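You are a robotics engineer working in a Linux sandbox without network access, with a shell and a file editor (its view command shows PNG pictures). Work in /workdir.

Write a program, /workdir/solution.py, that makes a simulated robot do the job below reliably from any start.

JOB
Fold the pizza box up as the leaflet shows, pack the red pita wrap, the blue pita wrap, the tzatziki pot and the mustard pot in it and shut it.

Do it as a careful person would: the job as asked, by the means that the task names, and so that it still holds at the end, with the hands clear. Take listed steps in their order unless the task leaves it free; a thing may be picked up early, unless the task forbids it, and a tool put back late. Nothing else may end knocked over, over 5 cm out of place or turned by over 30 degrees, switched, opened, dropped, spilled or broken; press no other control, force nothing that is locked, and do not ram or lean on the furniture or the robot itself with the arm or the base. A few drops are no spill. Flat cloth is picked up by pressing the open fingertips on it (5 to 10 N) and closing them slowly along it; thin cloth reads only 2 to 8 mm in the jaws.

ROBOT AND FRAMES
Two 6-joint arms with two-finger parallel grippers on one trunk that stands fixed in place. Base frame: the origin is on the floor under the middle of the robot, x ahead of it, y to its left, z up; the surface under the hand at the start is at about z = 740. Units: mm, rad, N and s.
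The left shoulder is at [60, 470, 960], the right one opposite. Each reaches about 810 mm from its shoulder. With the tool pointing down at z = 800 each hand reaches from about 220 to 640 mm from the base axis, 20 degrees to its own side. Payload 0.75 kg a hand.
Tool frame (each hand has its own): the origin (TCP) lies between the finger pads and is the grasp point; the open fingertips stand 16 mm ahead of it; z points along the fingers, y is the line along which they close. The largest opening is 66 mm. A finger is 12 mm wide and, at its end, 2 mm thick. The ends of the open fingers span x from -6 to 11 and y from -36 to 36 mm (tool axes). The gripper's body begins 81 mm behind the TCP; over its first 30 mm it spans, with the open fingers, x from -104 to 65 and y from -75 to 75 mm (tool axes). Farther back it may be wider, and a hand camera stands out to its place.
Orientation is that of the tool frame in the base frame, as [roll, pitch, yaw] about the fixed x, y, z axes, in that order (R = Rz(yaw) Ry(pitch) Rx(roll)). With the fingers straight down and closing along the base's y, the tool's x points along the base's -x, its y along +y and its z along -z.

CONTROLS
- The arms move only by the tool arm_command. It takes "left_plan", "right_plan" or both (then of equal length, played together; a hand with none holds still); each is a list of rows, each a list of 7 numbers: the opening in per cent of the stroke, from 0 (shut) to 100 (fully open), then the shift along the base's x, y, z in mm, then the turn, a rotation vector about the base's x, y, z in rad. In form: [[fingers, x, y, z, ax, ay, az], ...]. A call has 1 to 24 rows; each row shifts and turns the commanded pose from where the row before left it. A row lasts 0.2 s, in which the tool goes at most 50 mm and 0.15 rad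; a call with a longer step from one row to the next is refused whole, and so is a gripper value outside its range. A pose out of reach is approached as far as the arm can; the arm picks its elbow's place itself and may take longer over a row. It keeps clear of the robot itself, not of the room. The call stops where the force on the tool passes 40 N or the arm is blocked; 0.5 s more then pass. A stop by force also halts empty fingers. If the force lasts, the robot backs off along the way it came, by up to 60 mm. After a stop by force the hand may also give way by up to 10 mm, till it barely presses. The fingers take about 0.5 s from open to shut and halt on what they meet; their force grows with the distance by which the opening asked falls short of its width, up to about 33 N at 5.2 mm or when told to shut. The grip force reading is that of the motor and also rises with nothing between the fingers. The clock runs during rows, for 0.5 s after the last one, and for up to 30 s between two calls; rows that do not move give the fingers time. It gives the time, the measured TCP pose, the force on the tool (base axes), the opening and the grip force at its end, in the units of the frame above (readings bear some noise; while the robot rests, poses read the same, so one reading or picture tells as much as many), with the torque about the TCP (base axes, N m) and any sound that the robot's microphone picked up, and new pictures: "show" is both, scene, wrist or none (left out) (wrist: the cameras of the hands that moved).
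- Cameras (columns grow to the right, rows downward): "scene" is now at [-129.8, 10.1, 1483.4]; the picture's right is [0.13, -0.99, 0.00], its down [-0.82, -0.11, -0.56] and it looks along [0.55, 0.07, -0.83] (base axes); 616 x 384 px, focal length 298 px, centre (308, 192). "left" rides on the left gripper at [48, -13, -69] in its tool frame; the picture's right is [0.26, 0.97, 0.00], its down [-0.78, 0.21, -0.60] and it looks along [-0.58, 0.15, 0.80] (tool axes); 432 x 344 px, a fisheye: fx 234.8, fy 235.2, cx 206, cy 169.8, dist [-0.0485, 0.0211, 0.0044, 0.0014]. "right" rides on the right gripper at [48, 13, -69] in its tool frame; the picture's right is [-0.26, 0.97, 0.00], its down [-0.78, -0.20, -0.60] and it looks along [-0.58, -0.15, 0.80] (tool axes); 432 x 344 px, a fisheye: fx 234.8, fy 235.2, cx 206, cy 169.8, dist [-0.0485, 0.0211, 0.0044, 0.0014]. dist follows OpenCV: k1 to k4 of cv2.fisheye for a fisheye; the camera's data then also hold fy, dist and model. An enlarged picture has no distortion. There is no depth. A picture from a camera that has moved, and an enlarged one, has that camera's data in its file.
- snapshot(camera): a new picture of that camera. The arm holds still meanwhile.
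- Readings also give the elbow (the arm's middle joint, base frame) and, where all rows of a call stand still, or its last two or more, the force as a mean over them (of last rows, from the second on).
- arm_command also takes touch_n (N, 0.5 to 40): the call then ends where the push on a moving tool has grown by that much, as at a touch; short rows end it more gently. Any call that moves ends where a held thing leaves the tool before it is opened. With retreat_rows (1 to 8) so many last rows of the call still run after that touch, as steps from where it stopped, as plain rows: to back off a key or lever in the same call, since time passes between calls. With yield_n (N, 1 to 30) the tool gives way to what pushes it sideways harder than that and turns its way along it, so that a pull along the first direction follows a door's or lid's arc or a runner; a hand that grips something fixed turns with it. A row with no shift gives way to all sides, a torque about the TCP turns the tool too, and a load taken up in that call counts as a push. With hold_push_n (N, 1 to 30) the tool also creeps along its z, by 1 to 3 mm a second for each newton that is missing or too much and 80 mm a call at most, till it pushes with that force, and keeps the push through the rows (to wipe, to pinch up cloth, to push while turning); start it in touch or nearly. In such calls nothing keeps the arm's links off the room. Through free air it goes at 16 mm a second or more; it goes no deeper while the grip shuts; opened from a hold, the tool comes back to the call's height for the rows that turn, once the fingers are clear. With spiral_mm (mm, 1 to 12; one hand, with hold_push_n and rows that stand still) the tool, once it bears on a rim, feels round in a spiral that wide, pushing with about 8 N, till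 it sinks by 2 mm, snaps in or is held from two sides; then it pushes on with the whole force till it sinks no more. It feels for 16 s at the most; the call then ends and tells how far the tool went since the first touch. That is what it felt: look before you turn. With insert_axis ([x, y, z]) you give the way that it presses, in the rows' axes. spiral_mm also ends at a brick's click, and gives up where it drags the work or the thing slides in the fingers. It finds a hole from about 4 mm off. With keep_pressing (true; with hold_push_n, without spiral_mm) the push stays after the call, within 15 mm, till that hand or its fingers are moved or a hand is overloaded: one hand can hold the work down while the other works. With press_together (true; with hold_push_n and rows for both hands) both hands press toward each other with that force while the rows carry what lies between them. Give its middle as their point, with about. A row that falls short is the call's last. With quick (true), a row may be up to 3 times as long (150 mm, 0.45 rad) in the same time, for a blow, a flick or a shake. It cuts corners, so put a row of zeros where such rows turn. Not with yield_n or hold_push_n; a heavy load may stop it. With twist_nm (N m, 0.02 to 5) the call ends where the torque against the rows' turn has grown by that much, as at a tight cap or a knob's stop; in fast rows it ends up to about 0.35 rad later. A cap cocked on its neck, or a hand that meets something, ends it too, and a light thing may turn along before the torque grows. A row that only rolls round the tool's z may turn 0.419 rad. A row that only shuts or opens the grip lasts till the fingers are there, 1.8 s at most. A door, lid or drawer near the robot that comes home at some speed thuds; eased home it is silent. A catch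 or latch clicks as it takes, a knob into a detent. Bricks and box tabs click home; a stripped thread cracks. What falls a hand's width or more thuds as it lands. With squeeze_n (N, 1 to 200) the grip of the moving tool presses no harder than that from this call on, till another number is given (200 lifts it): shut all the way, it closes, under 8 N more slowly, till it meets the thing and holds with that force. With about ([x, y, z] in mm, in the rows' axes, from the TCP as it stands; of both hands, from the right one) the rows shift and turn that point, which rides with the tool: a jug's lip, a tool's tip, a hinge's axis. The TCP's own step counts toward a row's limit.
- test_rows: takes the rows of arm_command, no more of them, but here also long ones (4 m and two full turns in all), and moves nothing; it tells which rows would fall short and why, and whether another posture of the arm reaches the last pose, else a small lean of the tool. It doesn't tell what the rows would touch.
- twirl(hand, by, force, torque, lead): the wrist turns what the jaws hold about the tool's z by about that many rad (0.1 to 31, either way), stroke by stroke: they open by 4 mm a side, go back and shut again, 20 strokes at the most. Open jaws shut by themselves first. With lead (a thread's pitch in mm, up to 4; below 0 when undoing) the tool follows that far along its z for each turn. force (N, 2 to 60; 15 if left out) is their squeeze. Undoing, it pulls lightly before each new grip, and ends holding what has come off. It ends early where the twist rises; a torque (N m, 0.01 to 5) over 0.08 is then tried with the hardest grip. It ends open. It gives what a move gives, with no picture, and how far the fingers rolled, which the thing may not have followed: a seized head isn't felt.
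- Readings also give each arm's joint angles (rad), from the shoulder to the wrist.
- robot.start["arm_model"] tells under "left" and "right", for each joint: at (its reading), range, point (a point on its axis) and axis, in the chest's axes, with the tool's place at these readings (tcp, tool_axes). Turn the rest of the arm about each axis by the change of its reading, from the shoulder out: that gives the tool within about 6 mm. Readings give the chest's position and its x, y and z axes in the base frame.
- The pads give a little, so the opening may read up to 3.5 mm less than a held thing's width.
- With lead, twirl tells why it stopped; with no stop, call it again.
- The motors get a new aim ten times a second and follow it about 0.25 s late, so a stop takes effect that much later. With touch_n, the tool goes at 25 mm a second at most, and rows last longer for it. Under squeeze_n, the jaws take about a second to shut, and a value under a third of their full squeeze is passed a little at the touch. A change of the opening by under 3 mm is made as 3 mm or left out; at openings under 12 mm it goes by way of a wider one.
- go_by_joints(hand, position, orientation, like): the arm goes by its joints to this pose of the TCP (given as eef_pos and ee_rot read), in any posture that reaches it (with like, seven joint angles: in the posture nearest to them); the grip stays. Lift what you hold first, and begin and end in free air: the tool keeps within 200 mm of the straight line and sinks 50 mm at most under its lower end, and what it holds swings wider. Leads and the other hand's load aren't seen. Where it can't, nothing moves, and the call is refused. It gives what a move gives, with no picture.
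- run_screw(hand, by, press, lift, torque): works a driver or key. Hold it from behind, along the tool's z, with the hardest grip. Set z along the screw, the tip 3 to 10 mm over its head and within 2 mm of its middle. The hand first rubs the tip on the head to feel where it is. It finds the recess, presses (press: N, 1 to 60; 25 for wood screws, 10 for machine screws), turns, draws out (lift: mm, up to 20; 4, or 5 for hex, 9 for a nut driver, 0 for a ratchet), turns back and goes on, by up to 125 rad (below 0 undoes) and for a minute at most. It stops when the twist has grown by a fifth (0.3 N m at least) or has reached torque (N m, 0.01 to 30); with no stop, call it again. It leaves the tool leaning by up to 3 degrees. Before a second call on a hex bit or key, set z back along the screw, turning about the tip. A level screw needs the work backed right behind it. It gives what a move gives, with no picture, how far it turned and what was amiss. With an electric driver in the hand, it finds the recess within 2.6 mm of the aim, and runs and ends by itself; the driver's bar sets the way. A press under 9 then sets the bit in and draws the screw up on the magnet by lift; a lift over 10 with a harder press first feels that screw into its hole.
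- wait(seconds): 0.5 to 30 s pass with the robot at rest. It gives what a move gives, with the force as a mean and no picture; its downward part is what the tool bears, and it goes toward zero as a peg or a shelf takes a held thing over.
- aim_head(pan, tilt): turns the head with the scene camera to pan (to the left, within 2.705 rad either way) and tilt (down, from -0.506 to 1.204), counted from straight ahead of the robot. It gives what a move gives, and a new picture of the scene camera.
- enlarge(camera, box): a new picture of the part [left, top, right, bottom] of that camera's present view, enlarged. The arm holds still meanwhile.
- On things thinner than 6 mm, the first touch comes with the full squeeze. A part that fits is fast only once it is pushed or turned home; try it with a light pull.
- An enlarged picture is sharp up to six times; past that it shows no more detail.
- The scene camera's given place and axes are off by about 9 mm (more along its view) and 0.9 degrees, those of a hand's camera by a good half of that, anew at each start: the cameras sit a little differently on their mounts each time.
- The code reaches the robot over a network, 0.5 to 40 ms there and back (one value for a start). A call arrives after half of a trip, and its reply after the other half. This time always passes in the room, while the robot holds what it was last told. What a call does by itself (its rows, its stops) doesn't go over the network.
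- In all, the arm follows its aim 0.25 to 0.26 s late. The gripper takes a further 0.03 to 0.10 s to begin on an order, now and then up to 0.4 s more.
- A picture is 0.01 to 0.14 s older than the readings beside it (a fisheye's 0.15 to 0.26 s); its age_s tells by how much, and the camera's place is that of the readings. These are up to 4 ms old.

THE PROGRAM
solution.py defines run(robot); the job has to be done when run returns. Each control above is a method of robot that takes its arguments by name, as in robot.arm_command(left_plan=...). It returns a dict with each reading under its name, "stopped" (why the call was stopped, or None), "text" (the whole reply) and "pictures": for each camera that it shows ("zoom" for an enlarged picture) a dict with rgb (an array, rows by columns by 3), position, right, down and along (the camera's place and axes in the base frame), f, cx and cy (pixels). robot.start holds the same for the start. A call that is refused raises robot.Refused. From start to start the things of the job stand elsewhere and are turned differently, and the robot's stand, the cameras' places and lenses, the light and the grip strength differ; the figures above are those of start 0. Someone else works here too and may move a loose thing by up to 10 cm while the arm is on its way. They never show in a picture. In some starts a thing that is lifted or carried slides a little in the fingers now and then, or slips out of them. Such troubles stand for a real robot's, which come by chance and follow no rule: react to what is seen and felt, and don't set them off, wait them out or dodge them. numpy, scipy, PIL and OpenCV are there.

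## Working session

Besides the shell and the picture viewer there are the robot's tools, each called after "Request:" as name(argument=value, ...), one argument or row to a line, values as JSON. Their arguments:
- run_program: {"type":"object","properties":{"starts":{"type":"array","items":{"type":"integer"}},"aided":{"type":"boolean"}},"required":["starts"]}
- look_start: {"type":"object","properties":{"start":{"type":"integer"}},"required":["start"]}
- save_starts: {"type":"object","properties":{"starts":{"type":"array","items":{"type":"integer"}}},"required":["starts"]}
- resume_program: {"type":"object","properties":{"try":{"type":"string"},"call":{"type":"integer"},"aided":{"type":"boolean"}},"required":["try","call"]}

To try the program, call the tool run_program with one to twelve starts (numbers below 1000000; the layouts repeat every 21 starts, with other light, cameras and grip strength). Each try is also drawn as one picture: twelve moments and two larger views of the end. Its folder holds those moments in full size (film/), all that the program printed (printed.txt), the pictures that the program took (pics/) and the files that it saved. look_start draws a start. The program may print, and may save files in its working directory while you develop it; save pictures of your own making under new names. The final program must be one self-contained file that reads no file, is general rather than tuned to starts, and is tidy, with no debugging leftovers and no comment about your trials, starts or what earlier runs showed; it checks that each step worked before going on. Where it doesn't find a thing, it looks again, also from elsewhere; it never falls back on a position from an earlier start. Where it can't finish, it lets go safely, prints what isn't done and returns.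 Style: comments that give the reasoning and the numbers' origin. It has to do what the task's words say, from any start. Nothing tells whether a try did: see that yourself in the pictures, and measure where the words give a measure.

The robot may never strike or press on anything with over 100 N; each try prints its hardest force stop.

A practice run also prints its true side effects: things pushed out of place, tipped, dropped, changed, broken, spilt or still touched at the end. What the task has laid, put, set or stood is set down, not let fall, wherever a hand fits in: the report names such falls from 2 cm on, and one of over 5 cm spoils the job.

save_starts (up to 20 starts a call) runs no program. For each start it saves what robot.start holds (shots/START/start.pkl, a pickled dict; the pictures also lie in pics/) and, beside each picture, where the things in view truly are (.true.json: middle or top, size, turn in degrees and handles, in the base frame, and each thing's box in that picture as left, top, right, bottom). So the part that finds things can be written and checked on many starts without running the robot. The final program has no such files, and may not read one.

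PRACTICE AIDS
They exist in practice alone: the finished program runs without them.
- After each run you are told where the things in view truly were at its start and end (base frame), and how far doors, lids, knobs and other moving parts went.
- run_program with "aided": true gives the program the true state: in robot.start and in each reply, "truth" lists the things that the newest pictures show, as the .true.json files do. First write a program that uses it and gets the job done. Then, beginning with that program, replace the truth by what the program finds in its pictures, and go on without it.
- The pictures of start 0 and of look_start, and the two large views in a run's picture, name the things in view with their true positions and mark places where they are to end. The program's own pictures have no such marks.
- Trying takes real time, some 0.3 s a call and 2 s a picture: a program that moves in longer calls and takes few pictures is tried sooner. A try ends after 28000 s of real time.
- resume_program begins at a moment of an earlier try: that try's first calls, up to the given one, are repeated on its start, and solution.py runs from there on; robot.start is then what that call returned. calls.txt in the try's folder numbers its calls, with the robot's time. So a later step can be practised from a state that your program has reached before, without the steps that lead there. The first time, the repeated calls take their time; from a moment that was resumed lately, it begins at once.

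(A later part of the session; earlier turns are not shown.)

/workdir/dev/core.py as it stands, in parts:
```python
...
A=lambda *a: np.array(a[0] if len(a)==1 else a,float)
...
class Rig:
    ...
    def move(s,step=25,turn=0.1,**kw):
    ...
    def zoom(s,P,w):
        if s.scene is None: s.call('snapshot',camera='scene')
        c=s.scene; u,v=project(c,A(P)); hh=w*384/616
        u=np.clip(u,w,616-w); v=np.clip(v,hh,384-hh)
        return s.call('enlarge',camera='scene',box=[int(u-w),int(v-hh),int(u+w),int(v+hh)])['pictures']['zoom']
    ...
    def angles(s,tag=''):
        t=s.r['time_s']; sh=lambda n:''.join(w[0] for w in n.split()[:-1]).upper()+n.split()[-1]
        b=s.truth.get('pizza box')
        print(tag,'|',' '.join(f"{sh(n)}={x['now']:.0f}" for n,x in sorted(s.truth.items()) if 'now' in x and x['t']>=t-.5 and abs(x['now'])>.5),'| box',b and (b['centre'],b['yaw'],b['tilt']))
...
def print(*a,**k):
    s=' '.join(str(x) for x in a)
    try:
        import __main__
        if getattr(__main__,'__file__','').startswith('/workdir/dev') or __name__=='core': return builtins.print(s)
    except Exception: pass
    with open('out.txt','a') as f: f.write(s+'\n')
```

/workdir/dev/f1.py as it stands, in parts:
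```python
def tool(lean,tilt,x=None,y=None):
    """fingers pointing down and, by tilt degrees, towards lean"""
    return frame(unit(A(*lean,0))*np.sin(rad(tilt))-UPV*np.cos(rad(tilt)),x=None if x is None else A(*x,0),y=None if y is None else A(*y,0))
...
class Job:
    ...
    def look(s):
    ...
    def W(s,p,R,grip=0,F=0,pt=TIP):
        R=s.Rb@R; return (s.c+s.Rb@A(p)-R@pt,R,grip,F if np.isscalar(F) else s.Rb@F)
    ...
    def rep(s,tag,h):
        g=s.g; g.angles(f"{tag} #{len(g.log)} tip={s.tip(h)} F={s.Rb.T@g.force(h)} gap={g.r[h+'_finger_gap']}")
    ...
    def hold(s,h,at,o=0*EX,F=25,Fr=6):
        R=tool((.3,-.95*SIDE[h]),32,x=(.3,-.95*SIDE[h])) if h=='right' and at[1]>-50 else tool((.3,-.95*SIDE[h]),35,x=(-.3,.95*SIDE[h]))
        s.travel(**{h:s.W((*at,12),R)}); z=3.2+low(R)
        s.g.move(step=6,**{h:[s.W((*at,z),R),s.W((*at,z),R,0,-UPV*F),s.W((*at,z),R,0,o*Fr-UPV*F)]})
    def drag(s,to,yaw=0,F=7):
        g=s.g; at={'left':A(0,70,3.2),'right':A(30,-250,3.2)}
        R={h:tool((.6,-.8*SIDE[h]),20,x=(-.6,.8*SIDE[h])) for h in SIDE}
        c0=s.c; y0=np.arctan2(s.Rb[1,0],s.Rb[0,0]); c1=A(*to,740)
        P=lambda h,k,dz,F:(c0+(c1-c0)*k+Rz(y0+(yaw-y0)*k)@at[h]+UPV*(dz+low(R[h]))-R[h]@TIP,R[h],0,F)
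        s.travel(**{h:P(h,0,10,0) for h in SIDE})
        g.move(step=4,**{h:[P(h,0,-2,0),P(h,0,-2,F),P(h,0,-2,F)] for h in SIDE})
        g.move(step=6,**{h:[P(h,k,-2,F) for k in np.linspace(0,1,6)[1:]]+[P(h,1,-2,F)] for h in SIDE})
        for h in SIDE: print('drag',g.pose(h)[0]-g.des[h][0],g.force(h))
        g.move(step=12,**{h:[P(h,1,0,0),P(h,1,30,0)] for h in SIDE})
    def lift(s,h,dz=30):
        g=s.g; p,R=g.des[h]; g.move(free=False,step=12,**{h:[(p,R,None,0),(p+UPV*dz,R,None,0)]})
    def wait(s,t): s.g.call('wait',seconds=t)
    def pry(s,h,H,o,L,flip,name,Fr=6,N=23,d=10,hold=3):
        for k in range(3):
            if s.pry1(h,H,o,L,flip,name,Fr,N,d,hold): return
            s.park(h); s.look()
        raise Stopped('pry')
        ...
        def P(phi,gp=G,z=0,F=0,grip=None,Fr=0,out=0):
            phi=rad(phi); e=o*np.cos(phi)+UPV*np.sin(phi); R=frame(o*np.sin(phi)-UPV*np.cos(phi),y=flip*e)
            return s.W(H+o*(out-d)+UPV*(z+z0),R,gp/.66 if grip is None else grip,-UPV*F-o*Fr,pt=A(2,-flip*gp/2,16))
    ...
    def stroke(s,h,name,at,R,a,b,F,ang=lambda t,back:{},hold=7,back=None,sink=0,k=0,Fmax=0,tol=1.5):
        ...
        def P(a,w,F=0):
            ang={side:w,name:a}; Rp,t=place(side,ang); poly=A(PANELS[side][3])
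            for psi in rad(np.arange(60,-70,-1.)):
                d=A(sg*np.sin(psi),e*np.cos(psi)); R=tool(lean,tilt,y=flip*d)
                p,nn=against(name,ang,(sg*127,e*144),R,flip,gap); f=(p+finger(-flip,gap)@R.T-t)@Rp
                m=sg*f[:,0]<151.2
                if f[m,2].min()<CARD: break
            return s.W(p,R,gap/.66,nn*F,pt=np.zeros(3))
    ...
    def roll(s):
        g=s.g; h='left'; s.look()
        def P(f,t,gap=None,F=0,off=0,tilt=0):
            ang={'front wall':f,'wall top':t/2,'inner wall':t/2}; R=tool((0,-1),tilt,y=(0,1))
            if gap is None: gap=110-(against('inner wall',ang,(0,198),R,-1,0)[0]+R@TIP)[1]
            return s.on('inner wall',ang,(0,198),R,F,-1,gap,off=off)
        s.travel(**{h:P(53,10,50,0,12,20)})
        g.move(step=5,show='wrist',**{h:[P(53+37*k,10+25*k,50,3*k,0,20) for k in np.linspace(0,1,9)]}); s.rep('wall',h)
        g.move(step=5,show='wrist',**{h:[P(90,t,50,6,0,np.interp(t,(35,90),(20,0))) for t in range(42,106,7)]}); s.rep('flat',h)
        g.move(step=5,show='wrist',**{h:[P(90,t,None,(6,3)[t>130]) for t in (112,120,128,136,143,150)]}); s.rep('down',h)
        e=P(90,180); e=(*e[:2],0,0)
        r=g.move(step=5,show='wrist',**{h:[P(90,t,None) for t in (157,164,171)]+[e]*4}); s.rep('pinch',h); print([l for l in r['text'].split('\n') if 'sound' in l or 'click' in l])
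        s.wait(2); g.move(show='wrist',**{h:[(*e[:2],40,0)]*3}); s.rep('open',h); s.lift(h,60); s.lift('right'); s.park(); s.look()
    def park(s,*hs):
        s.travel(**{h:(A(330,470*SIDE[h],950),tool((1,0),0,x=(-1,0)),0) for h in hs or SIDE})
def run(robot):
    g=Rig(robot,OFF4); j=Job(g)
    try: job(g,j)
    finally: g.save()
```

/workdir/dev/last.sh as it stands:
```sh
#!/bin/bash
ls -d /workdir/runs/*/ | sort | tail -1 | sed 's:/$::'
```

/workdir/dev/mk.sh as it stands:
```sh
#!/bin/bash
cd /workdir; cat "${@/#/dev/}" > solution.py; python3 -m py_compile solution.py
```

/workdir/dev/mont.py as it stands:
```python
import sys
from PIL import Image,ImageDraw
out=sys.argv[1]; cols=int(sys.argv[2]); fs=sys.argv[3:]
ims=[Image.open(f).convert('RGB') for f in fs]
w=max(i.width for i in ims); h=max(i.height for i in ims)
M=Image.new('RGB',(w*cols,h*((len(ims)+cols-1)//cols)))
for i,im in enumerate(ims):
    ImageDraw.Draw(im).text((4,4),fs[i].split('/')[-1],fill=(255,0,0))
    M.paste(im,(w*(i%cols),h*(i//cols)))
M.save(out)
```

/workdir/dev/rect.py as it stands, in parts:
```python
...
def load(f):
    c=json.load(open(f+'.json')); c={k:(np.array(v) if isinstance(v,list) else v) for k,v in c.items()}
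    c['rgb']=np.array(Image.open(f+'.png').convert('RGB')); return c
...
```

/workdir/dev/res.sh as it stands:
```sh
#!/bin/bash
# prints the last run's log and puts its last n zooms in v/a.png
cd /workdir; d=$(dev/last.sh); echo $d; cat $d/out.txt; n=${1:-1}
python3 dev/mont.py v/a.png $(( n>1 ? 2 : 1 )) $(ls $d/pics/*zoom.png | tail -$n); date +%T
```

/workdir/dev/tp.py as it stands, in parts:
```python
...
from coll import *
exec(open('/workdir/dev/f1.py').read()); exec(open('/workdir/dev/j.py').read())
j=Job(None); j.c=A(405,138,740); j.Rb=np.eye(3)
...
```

View /workdir/v/a.png

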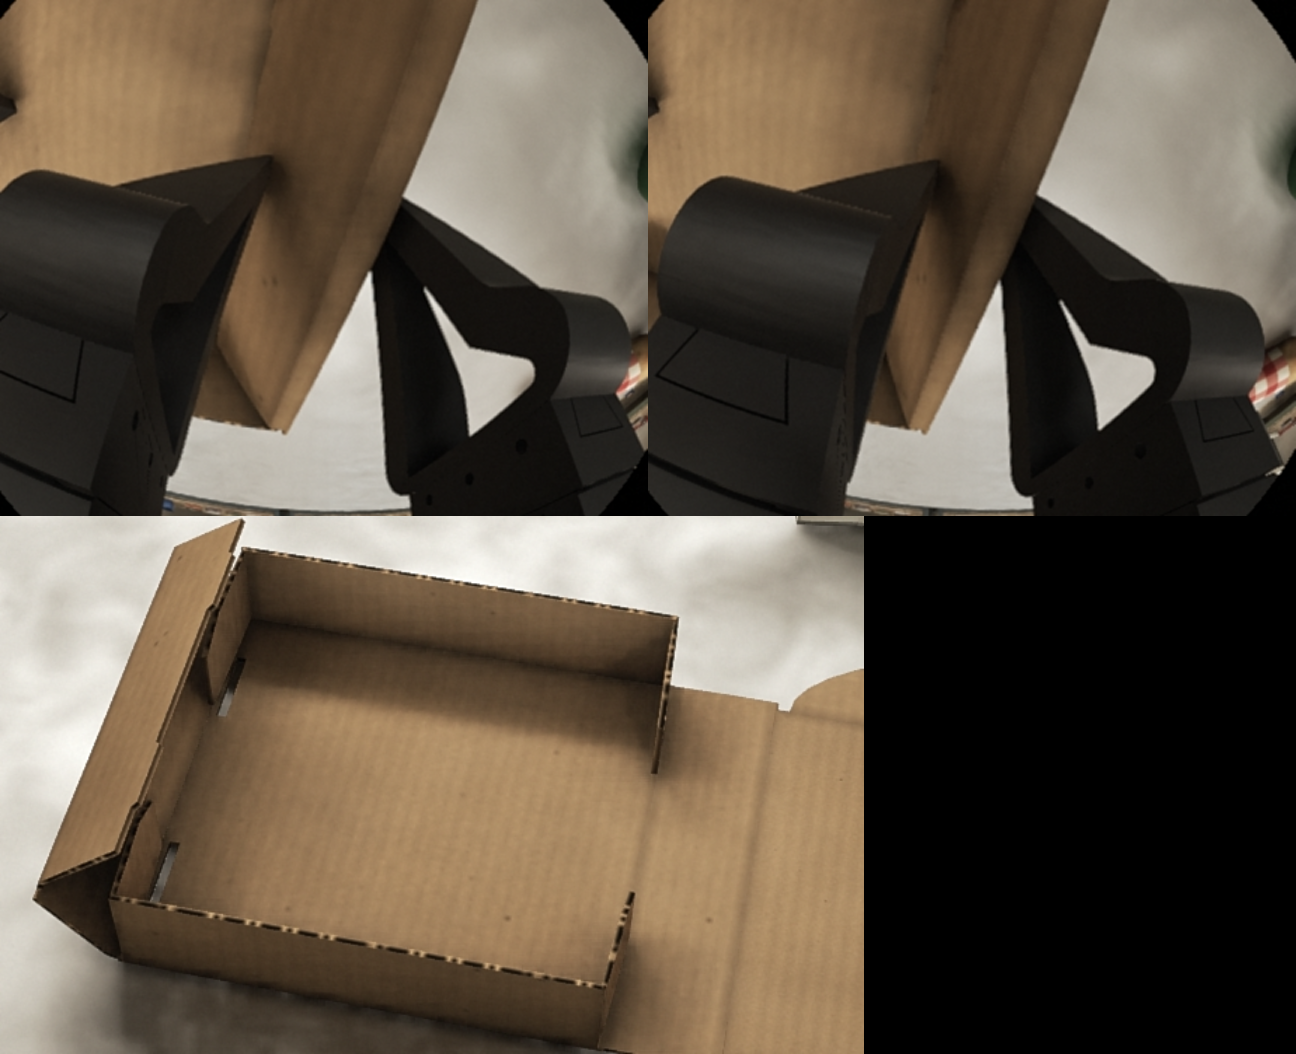

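```bash
cd /workdir && python3 - <<'EOF'
s=open('dev/f1.py').read()
a=s.index("        g.move(step=5,show='wrist',**{h:[P(90,t,None,(6,3)"); b=s.index("    def park(")
s=s[:a]+'''        g.move(step=5,show='wrist',**{h:[P(90,t,None,(6,3)[t>130]) for t in (112,120,128,136,143,150)]}); s.rep('down',h)
        s.pinch()
    def pinch(s):
        g=s.g; h='left'; R=tool((0,-1),0,y=(0,1)); Q=lambda gap,z=6.5,grip=None:s.W((0,109-gap/2,z),R,gap/.66 if grip is None else grip)
        g.move(step=4,show='wrist',**{h:[Q(34,18),Q(39,11),Q(39)]}); s.rep('low',h)
        for gp in (30,20,10):
            r=g.move(step=3,show='wrist',**{h:[Q(gp+5),Q(gp,grip=0 if gp==10 else None)]+[Q(gp,grip=0 if gp==10 else None)]*2}); s.rep('pinch',h); print([l for l in r['text'].split('\\n') if 'sound' in l or 'click' in l])
        s.wait(2); g.move(show='wrist',**{h:[Q(10,grip=40)]*3}); s.rep('open',h); s.lift(h,70); s.lift('right'); s.park(); s.look()
'''+s[b:]
open('dev/f1.py','w').write(s)
EOF
cat > dev/j.py <<'EOF'
def job(g,j):
    j.look(); j.hold('right',(0,-30),F=24,Fr=0); j.roll(); g.zoom(j.c+A(0,0,20),60); g.angles()
EOF
dev/mk.sh core.py box.py f1.py j.py; sed -n 183,193p runs/050_start4/calls.txt | cut -c1-100
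```

```text
183 412.0 s wait
184 415.8 s arm_command
185 417.1 s arm_command
186 418.7 s arm_command
187 418.7 s enlarge
188 418.8 s enlarge
189 420.5 s arm_command
190 421.9 s arm_command
191 427.0 s arm_command
192 429.6 s arm_command
193 432.2 s arm_command
```

Request:
resume_program(
  try="050_start4",
  call=187,
  aided=true,
)

```text
start 4: the program crashed; ended at 441 s after 12 calls; force stops 1, the hardest at 42 N; side effects: pita box is still touched; pita box front is still touched; pita box inner is still touched; picture: runs/051_start4/film.png
truly, at the start (base frame, mm): pizza box middle [421.0, 130.0, 741.0], turned 180.0 degrees; red pita wrap middle [511.0, 491.0, 757.0], turned 43.0 degrees; pizza box inside top [421.0, 128.0, 743.0], turned 180.0 degrees; blue pita wrap middle [507.0, -371.0, 757.0], turned -161.0 degrees; tzatziki pot middle [343.0, 400.0, 756.0], turned -138.0 degrees; mustard pot middle [379.0, -352.0, 756.0], turned -132.0 degrees; pizza box right back ear middle [294.0, 0.0, 741.0], turned to 0.0 degrees (shut 90.0, open 0.0); pizza box back wall middle [420.0, -2.0, 741.0], turned to -0.0 degrees (shut 90.0, open 0.0); pizza box right lid wing middle [303.0, -130.0, 741.0], turned to 0.0 degrees (shut 90.0, open 0.0); pizza box lid middle [419.0, -128.0, 741.0], turned to 0.0 degrees (shut 90.0, open 0.0); pizza box right side middle [295.0, 130.0, 741.0], turned to 0.0 degrees (shut 90.0, open 0.0); pizza box left back ear middle [546.0, -2.0, 741.0], turned to 0.0 degrees (shut 90.0, open 0.0); pizza box left lid wing middle [536.0, -132.0, 741.0], turned to 0.0 degrees (shut 90.0, open 0.0); pizza box right front ear middle [296.0, 263.0, 741.0], turned to -0.0 degrees (shut 90.0, open 0.0); pizza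 box lid flap middle [418.0, -249.0, 741.0], turned to 0.0 degrees (shut 90.0, open 0.0); pizza box front wall middle [422.0, 261.0, 741.0], turned to -0.0 degrees (shut 90.0, open 0.0)
truly, at the end (base frame, mm): pizza box middle [407.0, 139.0, 741.0], turned 178.0 degrees; red pita wrap middle [511.0, 491.0, 757.0], turned 43.0 degrees; pizza box inside top [407.0, 137.0, 743.0], turned 178.0 degrees; tzatziki pot middle [343.0, 400.0, 756.0], turned -138.0 degrees; mustard pot middle [379.0, -352.0, 756.0], turned -132.0 degrees; pizza box inner wall middle [409.0, 224.0, 772.0], turned to 44.5 degrees (shut 90.0, open 0.0); pizza box front wall middle [410.0, 246.0, 766.0], turned to 88.1 degrees (shut 90.0, open 0.0); pizza box wall top middle [410.0, 243.0, 790.0], turned to 95.1 degrees (shut 90.0, open 0.0); pizza box left front ear middle [482.0, 240.0, 766.0], turned to 89.5 degrees (shut 90.0, open 0.0); pizza box right front ear middle [337.0, 244.0, 766.0], turned to 89.5 degrees (shut 90.0, open 0.0); pizza box right back ear middle [330.0, 36.0, 766.0], turned to 86.3 degrees (shut 90.0, open 0.0); pizza box back wall middle [403.0, 7.0, 742.0], turned to 0.0 degrees (shut 90.0, open 0.0); pizza box right side middle [305.0, 142.0, 766.0], turned to 90.1 degrees (shut 90.0, open 0.0); pizza box left back ear middle [477.0, 32.0, 766.0], turned to 87.9 degrees (shut 90.0, open 0.0); pizza box left side middle [508.0, 136.0, 766.0], turned to 90.1 degrees (shut 90.0, open 0.0); pizza box lid middle [399.0, -118.0, 742.0], turned to -0.0 degrees (shut 90.0, open 0.0)
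truly, parts that move: pizza box right back ear turns from 90 (shut) to 0 (open) degrees: 0 at the start, 0 to 86.5 on the way, 86.3 at the end; pizza box back wall turns from 90 (shut) to 0 (open) degrees: -0 at the start, -0 to 0.5 on the way, 0 at the end; pizza box right lid wing turns from 90 (shut) to 0 (open) degrees: 0 at the start, 0 to 0.1 on the way, 0.1 at the end; pizza box lid turns from 90 (shut) to 0 (open) degrees: 0 at the start, -0.1 to 0 on the way, -0 at the end; pizza box right side turns from 90 (shut) to 0 (open) degrees: 0 at the start, 0 to 92 on the way, 90.1 at the end; pizza box left back ear turns from 90 (shut) to 0 (open) degrees: 0 at the start, 0 to 88.1 on the way, 87.9 at the end; pizza box left lid wing turns from 90 (shut) to 0 (open) degrees: 0 at the start, 0 to 0 on the way, 0 at the end; pizza box right front ear turns from 90 (shut) to 0 (open) degrees: -0 at the start, -0 to 91.9 on the way, 89.5 at the end
Traceback (most recent call last):
  File "solution.py", line 371, in run
    try: job(g,j)
         ~~~^^^^^
  File "solution.py", line 374, in job
    j.look(); j.hold('right',(0,-30),F=24,Fr=0); j.roll(); g.zoom(j.c+A(0,0,20),60); g.angles()
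                                                 ~~~~~~^^
  File "solution.py", line 360, in roll
    s.pinch()
    ~~~~~~~^^
  File "solution.py", line 363, in pinch
    g.move(step=4,show='wrist',**{h:[Q(34,18),Q(39,11),Q(39)]}); s.rep('low',h)
    ~~~~~~^^^^^^^^^^^^^^^^^^^^^^^^^^^^^^^^^^^^^^^^^^^^^^^^^^^^^
  File "solution.py", line 126, in move
    raise Stopped(r['stopped'])
<run_path>.Stopped: stopped in row 6 (right hand): the force on the tool passed its limit at 42 N (the readings are from after the stop); the commanded pose is now the measured one
```

```bash
cd /workdir && dev/res.sh 1
```

```text
/workdir/runs/051_start4
   travel [ -6.5 -11.3 -21.8] [-0.6 -1.4 -6.9]
wall #9 tip=[ -0.1 111.   77.6] F=[-4.5  4.6  2.9] gap=49.4 | Fwall=90 Iwall=6 LBear=88 LFear=90 Lside=86 RBear=86 RFear=92 Rside=84 Wtop=26 | box ([407.0, 138.0, 741.0], 178.0, 0)
flat #10 tip=[-0.7 94.6 43.7] F=[2.6 0.1 4.9] gap=49.9 | Fwall=87 Iwall=12 LBear=88 LFear=89 Lside=89 RBear=86 RFear=90 Rside=89 Wtop=93 | box ([407.0, 138.0, 741.0], 178.0, 0)
down #11 tip=[ 1.4 95.8 25.3] F=[-0.7 -2.   7.4] gap=27.5 | Fwall=88 Iwall=46 LBear=88 LFear=90 Lside=90 RBear=86 RFear=90 Rside=90 Wtop=97 | box ([407.0, 138.0, 741.0], 178.0, 0)
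STOP stopped in row 6 (right hand): the force on the tool passed its limit at 42 N (the readings are from after the stop); th
01:11:10
```

```bash
cd /workdir && cat > dev/j.py <<'EOF'
def job(g,j):
    j.park(); j.look(); j.hold('right',(0,-30),F=20,Fr=0); j.roll(); g.zoom(j.c+A(0,0,20),60); g.angles()
EOF
dev/mk.sh core.py box.py f1.py j.py
```

```text
(no output)
```

Request:
resume_program(
  try="050_start4",
  call=187,
  aided=true,
)

```text
start 4: the program crashed; ended at 455 s after 17 calls; force stops 0; side effects: pita box front is still touched; pita box inner is still touched; picture: runs/052_start4/film.png
truly, at the start (base frame, mm): pizza box middle [421.0, 130.0, 741.0], turned 180.0 degrees; red pita wrap middle [511.0, 491.0, 757.0], turned 43.0 degrees; pizza box inside top [421.0, 128.0, 743.0], turned 180.0 degrees; blue pita wrap middle [507.0, -371.0, 757.0], turned -161.0 degrees; tzatziki pot middle [343.0, 400.0, 756.0], turned -138.0 degrees; mustard pot middle [379.0, -352.0, 756.0], turned -132.0 degrees; pizza box right back ear middle [294.0, 0.0, 741.0], turned to 0.0 degrees (shut 90.0, open 0.0); pizza box back wall middle [420.0, -2.0, 741.0], turned to -0.0 degrees (shut 90.0, open 0.0); pizza box right lid wing middle [303.0, -130.0, 741.0], turned to 0.0 degrees (shut 90.0, open 0.0); pizza box lid middle [419.0, -128.0, 741.0], turned to 0.0 degrees (shut 90.0, open 0.0); pizza box right side middle [295.0, 130.0, 741.0], turned to 0.0 degrees (shut 90.0, open 0.0); pizza box left back ear middle [546.0, -2.0, 741.0], turned to 0.0 degrees (shut 90.0, open 0.0); pizza box left lid wing middle [536.0, -132.0, 741.0], turned to 0.0 degrees (shut 90.0, open 0.0); pizza box right front ear middle [296.0, 263.0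, 741.0], turned to -0.0 degrees (shut 90.0, open 0.0); pizza box lid flap middle [418.0, -249.0, 741.0], turned to 0.0 degrees (shut 90.0, open 0.0); pizza box front wall middle [422.0, 261.0, 741.0], turned to -0.0 degrees (shut 90.0, open 0.0)
truly, at the end (base frame, mm): pizza box middle [388.0, 110.0, 741.0], turned 180.0 degrees; red pita wrap middle [511.0, 491.0, 757.0], turned 43.0 degrees; pizza box inside top [388.0, 108.0, 743.0], turned 180.0 degrees; tzatziki pot middle [343.0, 400.0, 756.0], turned -138.0 degrees; mustard pot middle [379.0, -352.0, 756.0], turned -132.0 degrees; pizza box inner wall middle [388.0, 199.0, 769.0], turned to 56.8 degrees (shut 90.0, open 0.0); pizza box front wall middle [388.0, 217.0, 766.0], turned to 88.6 degrees (shut 90.0, open 0.0); pizza box wall top middle [388.0, 214.0, 790.0], turned to 96.6 degrees (shut 90.0, open 0.0); pizza box left front ear middle [460.0, 213.0, 766.0], turned to 89.5 degrees (shut 90.0, open 0.0); pizza box right front ear middle [316.0, 213.0, 766.0], turned to 89.5 degrees (shut 90.0, open 0.0); pizza box back wall middle [387.0, -22.0, 742.0], turned to 0.1 degrees (shut 90.0, open 0.0); pizza box right back ear middle [314.0, 5.0, 766.0], turned to 86.4 degrees (shut 90.0, open 0.0); pizza box right side middle [286.0, 110.0, 766.0], turned to 90.1 degrees (shut 90.0, open 0.0); pizza box left back ear middle [461.0, 5.0, 766.0], turned to 88.0 degrees (shut 90.0, open 0.0); pizza box left side middle [489.0, 110.0, 766.0], turned to 90.2 degrees (shut 90.0, open 0.0); pizza box lid middle [387.0, -148.0, 742.0], turned to -0.1 degrees (shut 90.0, open 0.0)
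truly, parts that move: pizza box right back ear turns from 90 (shut) to 0 (open) degrees: 0 at the start, 0 to 86.4 on the way, 86.4 at the end; pizza box back wall turns from 90 (shut) to 0 (open) degrees: -0 at the start, -0 to 0.1 on the way, 0.1 at the end; pizza box right lid wing turns from 90 (shut) to 0 (open) degrees: 0 at the start, 0 to 0.1 on the way, 0.1 at the end; pizza box lid turns from 90 (shut) to 0 (open) degrees: 0 at the start, -0.1 to 0 on the way, -0.1 at the end; pizza box right side turns from 90 (shut) to 0 (open) degrees: 0 at the start, 0 to 90.1 on the way, 90.1 at the end; pizza box left back ear turns from 90 (shut) to 0 (open) degrees: 0 at the start, 0 to 88 on the way, 88 at the end; pizza box left lid wing turns from 90 (shut) to 0 (open) degrees: 0 at the start, 0 to 0 on the way, 0 at the end; pizza box right front ear turns from 90 (shut) to 0 (open) degrees: -0 at the start, -0 to 91.8 on the way, 89.5 at the end
Traceback (most recent call last):
  File "solution.py", line 371, in run
    try: job(g,j)
         ~~~^^^^^
  File "solution.py", line 374, in job
    j.park(); j.look(); j.hold('right',(0,-30),F=20,Fr=0); j.roll(); g.zoom(j.c+A(0,0,20),60); g.angles()
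                                                           ~~~~~~^^
  File "solution.py", line 360, in roll
    s.pinch()
    ~~~~~~~^^
  File "solution.py", line 365, in pinch
    r=g.move(step=3,show='wrist',**{h:[Q(gp+5),Q(gp,grip=0 if gp==10 else None)]+[Q(gp,grip=0 if gp==10 else None)]*2}); s.rep('pinch',h); print([l for l in r['text'].split('\n') if 'sound' in l or 'click' in l])
  File "solution.py", line 126, in move
    raise Stopped(r['stopped'])
<run_path>.Stopped: stopped in row 4 (left hand): the held thing left the tool; the commanded pose is now the measured one
```

```bash
cd /workdir && dev/res.sh 1
```

```text
/workdir/runs/052_start4
   travel [0.1 1.8 1.3] [-1.4  3.1  1.6]
wall #13 tip=[ -0.1 111.3  77.9] F=[-3.9  4.3  1.1] gap=49.6 | Fwall=90 Iwall=5 LBear=88 LFear=90 Lside=87 RBear=86 RFear=92 Rside=84 Wtop=25 | box ([388.0, 110.0, 741.0], -180.0, 0)
flat #14 tip=[-0.5 94.4 43.6] F=[ 1.2 -1.4  6.2] gap=49.9 | Fwall=87 Iwall=12 LBear=88 LFear=89 Lside=90 RBear=86 RFear=90 Rside=90 Wtop=94 | box ([388.0, 110.0, 741.0], -180.0, 0)
down #15 tip=[ 0.4 94.6 23.9] F=[-0.3 -2.   8.6] gap=27.4 | Fwall=88 Iwall=49 LBear=88 LFear=90 Lside=90 RBear=86 RFear=90 Rside=90 Wtop=98 | box ([388.0, 110.0, 741.0], -180.0, 0)
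low #16 tip=[ 1.9 88.1  9.3] F=[-2.   3.1  6.8] gap=38.4 | Fwall=88 Iwall=45 LBear=88 LFear=90 Lside=90 RBear=86 RFear=90 Rside=90 Wtop=97 | box ([387.0, 110.0, 741.0], 180.0, 0)
STOP stopped in row 4 (left hand): the held thing left the tool; the commanded pose is now the measured one
01:12:33
```

```bash
cd /workdir && python3 - <<'EOF'
s=open('dev/f1.py').read()
a=s.index("        for gp in (30,20,10):"); b=s.index("    def park(")
s=s[:a]+'''        s.lift('right')
        r=g.move(show='wrist',**{h:[Q(39,grip=0)]*8}); s.rep('pinch',h); print([l for l in r['text'].split('\\n') if 'sound' in l or 'click' in l])
        s.wait(2); g.move(show='wrist',**{h:[Q(39,grip=40)]*3}); s.rep('open',h); s.lift(h,70); s.park(); s.look()
'''+s[b:]
open('dev/f1.py','w').write(s)
EOF
dev/mk.sh core.py box.py f1.py j.py
```

```text
(no output)
```

Request:
resume_program(
  try="050_start4",
  call=187,
  aided=true,
)

```text
start 4: the program ran to its end; ended at 473 s after 26 calls; force stops 0; side effects: none; picture: runs/053_start4/film.png
truly, at the start (base frame, mm): pizza box middle [421.0, 130.0, 741.0], turned 180.0 degrees; red pita wrap middle [511.0, 491.0, 757.0], turned 43.0 degrees; pizza box inside top [421.0, 128.0, 743.0], turned 180.0 degrees; blue pita wrap middle [507.0, -371.0, 757.0], turned -161.0 degrees; tzatziki pot middle [343.0, 400.0, 756.0], turned -138.0 degrees; mustard pot middle [379.0, -352.0, 756.0], turned -132.0 degrees; pizza box right back ear middle [294.0, 0.0, 741.0], turned to 0.0 degrees (shut 90.0, open 0.0); pizza box back wall middle [420.0, -2.0, 741.0], turned to -0.0 degrees (shut 90.0, open 0.0); pizza box right lid wing middle [303.0, -130.0, 741.0], turned to 0.0 degrees (shut 90.0, open 0.0); pizza box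 lid middle [419.0, -128.0, 741.0], turned to 0.0 degrees (shut 90.0, open 0.0); pizza box right side middle [295.0, 130.0, 741.0], turned to 0.0 degrees (shut 90.0, open 0.0); pizza box left back ear middle [546.0, -2.0, 741.0], turned to 0.0 degrees (shut 90.0, open 0.0); pizza box left lid wing middle [536.0, -132.0, 741.0], turned to 0.0 degrees (shut 90.0, open 0.0); pizza box right front ear middle [296.0, 263.0, 741.0], turned to -0.0 degrees (shut 90.0, open 0.0); pizza box lid flap middle [418.0, -249.0, 741.0], turned to 0.0 degrees (shut 90.0, open 0.0); pizza box front wall middle [422.0, 261.0, 741.0], turned to -0.0 degrees (shut 90.0, open 0.0)
truly, at the end (base frame, mm): pizza box middle [387.0, 96.0, 742.0], turned 180.0 degrees; red pita wrap middle [511.0, 491.0, 757.0], turned 43.0 degrees; pizza box inside top [387.0, 94.0, 743.0], turned 180.0 degrees; blue pita wrap middle [507.0, -371.0, 757.0], turned -161.0 degrees; tzatziki pot middle [343.0, 400.0, 756.0], turned -138.0 degrees; mustard pot middle [379.0, -352.0, 756.0], turned -132.0 degrees; pizza box lid flap middle [385.0, -283.0, 742.0], turned to 0.3 degrees (shut 90.0, open 0.0); light bulb middle [200.0, 720.0, 1060.0], turned 90.0 degrees; pizza box wall top middle [388.0, 199.0, 792.0], turned to 69.7 degrees (shut 90.0, open 0.0); pizza box front wall middle [388.0, 202.0, 766.0], turned to 89.8 degrees (shut 90.0, open 0.0); pizza box inner wall middle [388.0, 195.0, 769.0], turned to 108.7 degrees (shut 90.0, open 0.0); light bulb middle [120.0, 720.0, 1060.0], turned 90.0 degrees; pizza box right lid wing middle [269.0, -164.0, 742.0], turned to 0.1 degrees (shut 90.0, open 0.0); pizza box lid middle [385.0, -161.0, 741.0], turned to 0.0 degrees (shut 90.0, open 0.0); pizza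 box left lid wing middle [502.0, -166.0, 742.0], turned to 0.4 degrees (shut 90.0, open 0.0); pizza box right side middle [286.0, 96.0, 766.0], turned to 90.0 degrees (shut 90.0, open 0.0)
truly, parts that move: pizza box right back ear turns from 90 (shut) to 0 (open) degrees: 0 at the start, 0 to 86.4 on the way, 85.8 at the end; pizza box back wall turns from 90 (shut) to 0 (open) degrees: -0 at the start, -0 to 0.1 on the way, -0 at the end; pizza box right lid wing turns from 90 (shut) to 0 (open) degrees: 0 at the start, 0 to 0.1 on the way, 0.1 at the end; pizza box lid turns from 90 (shut) to 0 (open) degrees: 0 at the start, 0 to 0 on the way, 0 at the end; pizza box right side turns from 90 (shut) to 0 (open) degrees: 0 at the start, 0 to 90.1 on the way, 90 at the end; pizza box left back ear turns from 90 (shut) to 0 (open) degrees: 0 at the start, 0 to 88 on the way, 87.4 at the end; pizza box left lid wing turns from 90 (shut) to 0 (open) degrees: 0 at the start, 0 to 0.4 on the way, 0.4 at the end; pizza box right front ear turns from 90 (shut) to 0 (open) degrees: -0 at the start, -0 to 91.7 on the way, 89.6 at the end
```

```bash
cd /workdir && dev/res.sh 1
```

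```text
/workdir/runs/053_start4
   travel [2.8 0.5 7.9] [-12.8 -25.9 -59.6] [0.9 0.5 1.7] [-1.4  0.1 -2.3]
   travel [-0.2  2.2  1.7] [0.8 3.  3. ]
wall #13 tip=[ -0.5 111.4  77.9] F=[-3.8  3.5  2.8] gap=49.8 | Fwall=90 Iwall=5 LBear=88 LFear=90 Lside=87 RBear=86 RFear=92 Rside=84 Wtop=25 | box ([387.0, 110.0, 741.0], -180.0, 0)
flat #14 tip=[-0.5 94.5 44.4] F=[ 1.3 -1.9  6.4] gap=50.1 | Fwall=86 Iwall=12 LBear=88 LFear=89 Lside=89 RBear=86 RFear=89 Rside=89 Wtop=93 | box ([387.0, 110.0, 741.0], -180.0, 0)
down #15 tip=[-0.5 94.2 24.4] F=[-0.1 -3.6  7.2] gap=27.8 | Fwall=88 Iwall=48 LBear=88 LFear=90 Lside=90 RBear=86 RFear=90 Rside=90 Wtop=97 | box ([387.0, 110.0, 741.0], -180.0, 0)
low #16 tip=[ 1.3 88.   8.5] F=[-3.4  1.9  5. ] gap=38.6 | Fwall=88 Iwall=45 LBear=88 LFear=90 Lside=90 RBear=86 RFear=90 Rside=90 Wtop=97 | box ([387.0, 110.0, 741.0], 180.0, 0)
pinch #18 tip=[ 2.  88.4  6.2] F=[-1.   1.4  5.8] gap=8.2 | Fwall=90 Iwall=109 LBear=87 LFear=90 Lside=90 RBear=86 RFear=90 Rside=90 Wtop=71 | box ([387.0, 96.0, 742.0], 180.0, 0)
[]
open #20 tip=[ 2.4 88.3  6.1] F=[ 2.6 -1.4 -0.1] gap=26.2 | Fwall=90 Iwall=109 LBear=87 LFear=90 Lside=90 RBear=86 RFear=90 Rside=90 Wtop=70 | box ([387.0, 96.0, 742.0], 180.0, 0)
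   travel [ 0.3  0.  -2.5] [ 1.  -5.2 -2.6] [0.  0.2 2. ] [-0.6  0.3  0.5]
 | Fwall=90 Iwall=109 LFear=90 RFear=90 Wtop=70 | box ([387.0, 96.0, 742.0], 180.0, 0)
01:14:04
```

```bash
cd /workdir && python3 - <<'EOF'
import pickle
L=pickle.load(open('runs/053_start4/log.pkl','rb'))
print(L[17]['r']['text'][:900]); print([k for k in L[17]['r']])
EOF
cat > dev/j.py <<'EOF'
def job(g,j):
    s=j; j.park(); j.look()
    for n,H,o,L in (('lid flap',A(0,-358.6,0),-EY,41.9),('right lid wing',A(-97,-275,0),-EX,39.7),('left lid wing',A(97,-290,0),EX,39.7)):
        s.pry('right',H,o,L,-1,n,d=12); s.park('right'); s.look()
    s.hold('left',(0,-190),F=24,Fr=0); s.look()
    for n,sg in (('right lid wing',-1),('left lid wing',1)):
        s.stroke('right',n,(sg*136.7,-300),tool((0,1),10,y=(1,0)),18,153,7,sink=10,k=sg,Fmax=14,tol=1,back=80); s.look()
    s.stroke('right','lid flap',(0,-400.5),tool((0,1),0,y=(0,1)),18,170,8,sink=10,k=-1,Fmax=14,tol=1,back=80); s.look()
    s.lift('left'); s.park(); s.look(); g.zoom(j.c+A(0,-100,20),90); g.angles()
EOF
dev/mk.sh core.py box.py f1.py j.py; python3 dev/mock.py | tail; tail -2 runs/053_start4/calls.txt
```

```text
time_s: 458.2
left_eef_pos: [394.0, 196.6, 762.8]
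left_ee_rot: [-3.128, 0.003, 3.122]
left_wrist_force: [-1.0, 1.4, 5.8]
left_mean force: [-1.19, 1.56, 3.24]
left_wrist_torque: [0.09, 0.12, 0.01]
left_finger_gap: 8.2
left_grip_force: 27.6
left_joint angles: [0.682, 0.595, 0.0, 1.761, 0.014, 0.775, 0.651]
left_elbow: [229.0, 333.0, 1175.0]
right_eef_pos: [381.0, 63.4, 783.7]
right_ee_rot: [-3.138, -0.527, 1.272]
right_wrist_force: [4.0, 5.2, -3.3]
right_mean force: [4.04, 6.1, -3.21]
right_wrist_torque: [0.07, -0.09, -0.01]
right_finger_gap: 0.0
right_grip_force: 26.5
right_joint angles: [0.981, 0.867, 0.0, 1.236, 0.288, 0.55, 2.639]
right_elbow: [209.1, -248.2, 1108.9]
left joints allow a turn about the tool's z of: [3.665, -2.269]
chest position: [-0.0, -0.0, 960.0]
chest axes: [[1.0, 0.0, 0.0001], [0.0, 1.0, 0.0], [-0.0001, 0.0, 1.0]]
head pan, tilt: [0.199, 0.949]
['stopped', 'text', 'time_s', 'left_eef_pos', 'left_ee_rot', 'left_wrist_force', 'left_mean force', 'left_wrist_torque', 'left_finger_gap', 'left_grip_force', 'left_joint angles', 'left_elbow', 'right_eef_pos', 'right_ee_rot', 'right_wrist_force', 'right_mean force', 'right_wrist_torque', 'right_finger_gap', 'right_grip_force', 'right_joint angles', 'right_elbow', "left joints allow a turn about the tool's z of", 'chest position', 'chest axes', 'head pan, tilt', 'truth', 'pictures']
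    fold #0 tip=[ -36.7 -298.2   19.7] F=[ 3 clear 30.9 d405 cam
    back #0 tip=[ -74.8 -298.2   30.6] F=[0. clear 31.0 d405 cam
    fold #0 tip=[  36.7 -298.2   19.7] F=[-3 clear 37.0 d405 cam
    back #0 tip=[  74.8 -298.2   30.6] F=[0. clear 46.1 d405 cam
    fold #0 tip=[   0.  -288.9   10.2] F=[ 0 clear 12.9 d405 bar
    back #0 tip=[   0.  -333.1   33.3] F=[0. clear 13.1 d405 bar
     clear 29.7 d405 bar
    end clear 99
212 472.6 s enlarge
213 472.6 s enlarge
```

```bash
cd /workdir && python3 - <<'EOF'
import pickle
L=pickle.load(open('runs/053_start4/log.pkl','rb'))
base=set(l.split(':')[0] for l in L[17]['r']['text'].split('\n'))
for i,x in enumerate(L):
    e=[l for l in x['r']['text'].split('\n') if l.split(':')[0] not in base]
    if e and x['name']!='enlarge': print(i,[l[:100] for l in e])
EOF
```

```text
0 ["right joints allow a turn about the tool's z of: [2.443, -3.491]"]
1 ["right joints allow a turn about the tool's z of: [3.142, -2.967]"]
2 ["right joints allow a turn about the tool's z of: [2.967, -2.967]"]
3 ['taken']
5 ["right joints allow a turn about the tool's z of: [0.175, -5.76]"]
6 ["right joints allow a turn about the tool's z of: [0.349, -5.585]"]
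7 ["right joints allow a turn about the tool's z of: [0.349, -5.585]"]
8 ["right joints allow a turn about the tool's z of: [0.349, -5.585]"]
16 ["right joints allow a turn about the tool's z of: [0.349, -5.585]"]
21 ["right joints allow a turn about the tool's z of: [2.967, -3.142]"]
22 ["right joints allow a turn about the tool's z of: [2.967, -2.967]"]
23 ["right joints allow a turn about the tool's z of: [2.967, -2.967]"]
```

Request:
resume_program(
  try="053_start4",
  call=212,
  aided=true,
)

```text
start 4: the program crashed; ended at 730 s after 138 calls; force stops 0; side effects: pita box lid is still touched; picture: runs/054_start4/film.png
truly, at the start (base frame, mm): pizza box middle [421.0, 130.0, 741.0], turned 180.0 degrees; red pita wrap middle [511.0, 491.0, 757.0], turned 43.0 degrees; pizza box inside top [421.0, 128.0, 743.0], turned 180.0 degrees; blue pita wrap middle [507.0, -371.0, 757.0], turned -161.0 degrees; tzatziki pot middle [343.0, 400.0, 756.0], turned -138.0 degrees; mustard pot middle [379.0, -352.0, 756.0], turned -132.0 degrees; pizza box right back ear middle [294.0, 0.0, 741.0], turned to 0.0 degrees (shut 90.0, open 0.0); pizza box back wall middle [420.0, -2.0, 741.0], turned to -0.0 degrees (shut 90.0, open 0.0); pizza box right lid wing middle [303.0, -130.0, 741.0], turned to 0.0 degrees (shut 90.0, open 0.0); pizza box lid middle [419.0, -128.0, 741.0], turned to 0.0 degrees (shut 90.0, open 0.0); pizza box right side middle [295.0, 130.0, 741.0], turned to 0.0 degrees (shut 90.0, open 0.0); pizza box left back ear middle [546.0, -2.0, 741.0], turned to 0.0 degrees (shut 90.0, open 0.0); pizza box left lid wing middle [536.0, -132.0, 741.0], turned to 0.0 degrees (shut 90.0, open 0.0); pizza box right front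 ear middle [296.0, 263.0, 741.0], turned to -0.0 degrees (shut 90.0, open 0.0); pizza box lid flap middle [418.0, -249.0, 741.0], turned to 0.0 degrees (shut 90.0, open 0.0); pizza box front wall middle [422.0, 261.0, 741.0], turned to -0.0 degrees (shut 90.0, open 0.0)
truly, at the end (base frame, mm): pizza box middle [386.0, 111.0, 742.0], turned 177.0 degrees; red pita wrap middle [511.0, 491.0, 757.0], turned 43.0 degrees; pizza box inside top [385.0, 109.0, 743.0], turned 177.0 degrees; blue pita wrap middle [507.0, -371.0, 757.0], turned -161.0 degrees; tzatziki pot middle [343.0, 400.0, 756.0], turned -138.0 degrees; mustard pot middle [378.0, -358.0, 756.0], turned -131.0 degrees; pizza box right lid wing middle [258.0, -143.0, 752.0], turned to 34.2 degrees (shut 90.0, open 0.0); pizza box back wall middle [378.0, -20.0, 741.0], turned to -0.1 degrees (shut 90.0, open 0.0); pizza box lid middle [371.0, -146.0, 741.0], turned to 0.1 degrees (shut 90.0, open 0.0); pizza box right back ear middle [306.0, 10.0, 766.0], turned to 85.7 degrees (shut 90.0, open 0.0); pizza box left back ear middle [454.0, 2.0, 766.0], turned to 87.3 degrees (shut 90.0, open 0.0); pizza box left lid wing middle [484.0, -156.0, 752.0], turned to 34.0 degrees (shut 90.0, open 0.0); pizza box lid flap middle [365.0, -264.0, 753.0], turned to 34.8 degrees (shut 90.0, open 0.0); pizza box right side middle [284.0, 116.0, 766.0], turned to 90.0 degrees (shut 90.0, open 0.0); pizza box left side middle [487.0, 105.0, 766.0], turned to 90.0 degrees (shut 90.0, open 0.0); pizza box right front ear middle [319.0, 219.0, 766.0], turned to 87.2 degrees (shut 90.0, open 0.0)
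truly, parts that move: pizza box right back ear turns from 90 (shut) to 0 (open) degrees: 0 at the start, 0 to 86.4 on the way, 85.7 at the end; pizza box back wall turns from 90 (shut) to 0 (open) degrees: -0 at the start, -0.1 to 0.1 on the way, -0.1 at the end; pizza box right lid wing turns from 90 (shut) to 0 (open) degrees: 0 at the start, 0 to 64.2 on the way, 34.2 at the end; pizza box lid turns from 90 (shut) to 0 (open) degrees: 0 at the start, -0.1 to 0.1 on the way, 0.1 at the end; pizza box right side turns from 90 (shut) to 0 (open) degrees: 0 at the start, 0 to 90.1 on the way, 90 at the end; pizza box left back ear turns from 90 (shut) to 0 (open) degrees: 0 at the start, 0 to 88 on the way, 87.3 at the end; pizza box left lid wing turns from 90 (shut) to 0 (open) degrees: 0 at the start, -0.3 to 63.9 on the way, 34 at the end; pizza box right front ear turns from 90 (shut) to 0 (open) degrees: -0 at the start, -0 to 91.7 on the way, 87.2 at the end
Traceback (most recent call last):
  File "solution.py", line 371, in run
    try: job(g,j)
         ~~~^^^^^
  File "solution.py", line 379, in job
    s.stroke('right',n,(sg*136.7,-300),tool((0,1),10,y=(1,0)),18,153,7,sink=10,k=sg,Fmax=14,tol=1,back=80); s.look()
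    ~~~~~~~~^^^^^^^^^^^^^^^^^^^^^^^^^^^^^^^^^^^^^^^^^^^^^^^^^^^^^^^^^^^^^^^^^^^^^^^^^^^^^^^^^^^^^^^^^^^^^^
  File "solution.py", line 294, in stroke
    s.travel(**{h:p0})
    ~~~~~~~~^^^^^^^^^^
  File "solution.py", line 226, in travel
    g.move(step=4,**{h:to[h][:3] for h in to}); e2=[g.pose(h)[0]-g.des[h][0] for h in to]; g.trim(*to)
    ~~~~~~^^^^^^^^^^^^^^^^^^^^^^^^^^^^^^^^^^^^
  File "solution.py", line 126, in move
    raise Stopped(r['stopped'])
<run_path>.Stopped: right hand : row 3 (row 3: the arm would meet the robot's body; short by 4.0 mm and 0.0 rad)
```

```bash
cd /workdir && dev/res.sh 1
```

```text
/workdir/runs/054_start4
lid flap: zo=0.6 zi=3.1 out=8.1 7.0/-0.1 6.8/-0.1 -1.5/-0.2 | seat d=15 g=53.8 -0.0/-0.1 [22: 33 g=51.4 d=15 F=23] rest 14 | seat d=14 g=52.3 0.7/-0.2 [38: 67 g=43.5 d=14 F=24] rest 35 35.0 [390.0, 99.0, 742.0]
right lid wing: zo=-1.9 zi=3.0 out=8.5 6.2/-1.3 6.2/-1.4 6.3/-1.4 | seat d=7 g=52.6 -0.7/-0.4 [22: 0 g=29.4 d=3 F=15] rest 0 0.3 [395.0, 103.0, 741.0]
right lid wing: zo=0.2 zi=2.8 out=8.6 4.4/0.1 -1.8/0.1 | seat d=16 g=50.6 0.1/0.2 [22: 0 g=30.7 d=12 F=15] rest 0 0.4 [397.0, 105.0, 742.0]
right lid wing: zo=0.3 zi=3.0 out=7.0 0.9/-0.1 -3.7/-0.2 | seat d=17 g=51.0 -0.1/-0.0 [22: 32 g=49.0 d=17 F=25] rest 13 | seat d=17 g=49.8 0.7/-0.1 [38: 64 g=42.9 d=16 F=23] rest 34 34.2 [400.0, 108.0, 742.0]
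left lid wing: zo=2.9 zi=3.2 out=5.9 0.3/0.4 0.2/0.4 0.1/0.4 | seat d=2 g=31.4 0.1/-0.0 [22: 0 g=28.2 d=5 F=19] rest 0 0.0 [388.0, 109.0, 742.0]
left lid wing: zo=0.5 zi=2.6 out=7.6 1.1/-0.1 0.8/-0.0 0.8/-0.0 | seat d=13 g=51.5 0.0/0.2 [22: 31 g=49.4 d=13 F=23] rest 13 | seat d=14 g=50.4 0.6/0.3 [38: 64 g=43.5 d=13 F=30] rest 34 34.0 [386.0, 110.0, 742.0]
   travel [-0.8  0.5 -0.7] [ 0.3 -1.1  2.1]
STOP right hand : row 3 (row 3: the arm would meet the robot's body; short by 4.0 mm and 0.0 rad)
01:20:05
```

```bash
cd /workdir && tail -14 runs/054_start4/calls.txt | tr '\n' ';'; sed -i "s/at={'left':A(0,70,3.2)/at={'left':A(0,30,3.2)/" dev/f1.py
cat > dev/j.py <<'EOF'
def job(g,j):
    s=j; j.park(); j.look(); s.drag((412,150)); s.park(); s.look()
    s.hold('left',(0,-180),F=24,Fr=0); s.look()
    for n,sg in (('right lid wing',-1),('left lid wing',1)):
        s.stroke('right',n,(sg*136.7,-300),tool((0,1),10,y=(1,0)),30,153,7,sink=10,k=sg,Fmax=14,tol=1,back=80); s.look()
    s.stroke('right','lid flap',(0,-400.5),tool((0,1),0,y=(0,1)),30,170,8,sink=10,k=-1,Fmax=14,tol=1,back=80); s.look()
    s.lift('left'); s.park(); s.look(); g.zoom(j.c+A(0,-100,20),90); g.angles()
EOF
dev/mk.sh core.py box.py f1.py j.py
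```

```text
337 703.1 s wait;338 704.7 s arm_command;339 706.4 s arm_command;340 711.8 s arm_command;341 712.5 s arm_command;342 713.9 s arm_command;343 713.9 s enlarge;344 719.1 s arm_command;345 720.4 s arm_command;346 722.2 s arm_command;347 722.2 s enlarge;348 727.8 s arm_command;349 728.9 s arm_command;350 730.0 s arm_command;
```

Request:
resume_program(
  try="054_start4",
  call=343,
  aided=true,
)

```text
start 4: the program ran to its end; ended at 818 s after 44 calls; force stops 0; side effects: none; picture: runs/055_start4/film.png
truly, at the start (base frame, mm): pizza box middle [421.0, 130.0, 741.0], turned 180.0 degrees; red pita wrap middle [511.0, 491.0, 757.0], turned 43.0 degrees; pizza box inside top [421.0, 128.0, 743.0], turned 180.0 degrees; blue pita wrap middle [507.0, -371.0, 757.0], turned -161.0 degrees; tzatziki pot middle [343.0, 400.0, 756.0], turned -138.0 degrees; mustard pot middle [379.0, -352.0, 756.0], turned -132.0 degrees; pizza box right back ear middle [294.0, 0.0, 741.0], turned to 0.0 degrees (shut 90.0, open 0.0); pizza box back wall middle [420.0, -2.0, 741.0], turned to -0.0 degrees (shut 90.0, open 0.0); pizza box right lid wing middle [303.0, -130.0, 741.0], turned to 0.0 degrees (shut 90.0, open 0.0); pizza box lid middle [419.0, -128.0, 741.0], turned to 0.0 degrees (shut 90.0, open 0.0); pizza box right side middle [295.0, 130.0, 741.0], turned to 0.0 degrees (shut 90.0, open 0.0); pizza box left back ear middle [546.0, -2.0, 741.0], turned to 0.0 degrees (shut 90.0, open 0.0); pizza box left lid wing middle [536.0, -132.0, 741.0], turned to 0.0 degrees (shut 90.0, open 0.0); pizza box right front ear middle [296.0, 263.0, 741.0], turned to -0.0 degrees (shut 90.0, open 0.0); pizza box lid flap middle [418.0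, -249.0, 741.0], turned to 0.0 degrees (shut 90.0, open 0.0); pizza box front wall middle [422.0, 261.0, 741.0], turned to -0.0 degrees (shut 90.0, open 0.0)
truly, at the end (base frame, mm): pizza box middle [418.0, 148.0, 742.0], turned 176.0 degrees; red pita wrap middle [511.0, 491.0, 757.0], turned 43.0 degrees; pizza box inside top [418.0, 146.0, 743.0], turned 176.0 degrees; blue pita wrap middle [507.0, -371.0, 757.0], turned -161.0 degrees; tzatziki pot middle [343.0, 400.0, 756.0], turned -138.0 degrees; mustard pot middle [378.0, -358.0, 756.0], turned -131.0 degrees; pizza box wall top middle [428.0, 285.0, 783.0], turned to 53.6 degrees (shut 90.0, open 0.0); pizza box inner wall middle [426.0, 261.0, 791.0], turned to 63.0 degrees (shut 90.0, open 0.0); pizza box right front ear middle [353.0, 258.0, 766.0], turned to 87.2 degrees (shut 90.0, open 0.0); pizza box front wall middle [427.0, 270.0, 761.0], turned to 50.5 degrees (shut 90.0, open 0.0); light bulb middle [200.0, 720.0, 1060.0], turned 90.0 degrees; pizza box lid flap middle [394.0, -205.0, 761.0], turned to 102.6 degrees (shut 90.0, open 0.0); pizza box left front ear middle [498.0, 247.0, 766.0], turned to 87.2 degrees (shut 90.0, open 0.0); light bulb middle [120.0, 720.0, 1060.0], turned 90.0 degrees; pizza box right side middle [317.0, 155.0, 766.0], turned to 89.9 degrees (shut 90.0, open 0.0); pizza box right lid wing middle [303.0, -105.0, 761.0], turned to 89.0 degrees (shut 90.0, open 0.0)
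truly, parts that move: pizza box right back ear turns from 90 (shut) to 0 (open) degrees: 0 at the start, 0 to 85.7 on the way, 85.7 at the end; pizza box back wall turns from 90 (shut) to 0 (open) degrees: -0 at the start, -0.1 to 0.1 on the way, -0 at the end; pizza box right lid wing turns from 90 (shut) to 0 (open) degrees: 0 at the start, 0 to 150.9 on the way, 89 at the end; pizza box lid turns from 90 (shut) to 0 (open) degrees: 0 at the start, -0.1 to 0.2 on the way, 0 at the end; pizza box right side turns from 90 (shut) to 0 (open) degrees: 0 at the start, 0 to 90 on the way, 89.9 at the end; pizza box left back ear turns from 90 (shut) to 0 (open) degrees: 0 at the start, 0 to 87.4 on the way, 87.2 at the end; pizza box left lid wing turns from 90 (shut) to 0 (open) degrees: 0 at the start, -0.3 to 148.1 on the way, 86.8 at the end; pizza box right front ear turns from 90 (shut) to 0 (open) degrees: -0 at the start, -0 to 87.2 on the way, 87.2 at the end
```

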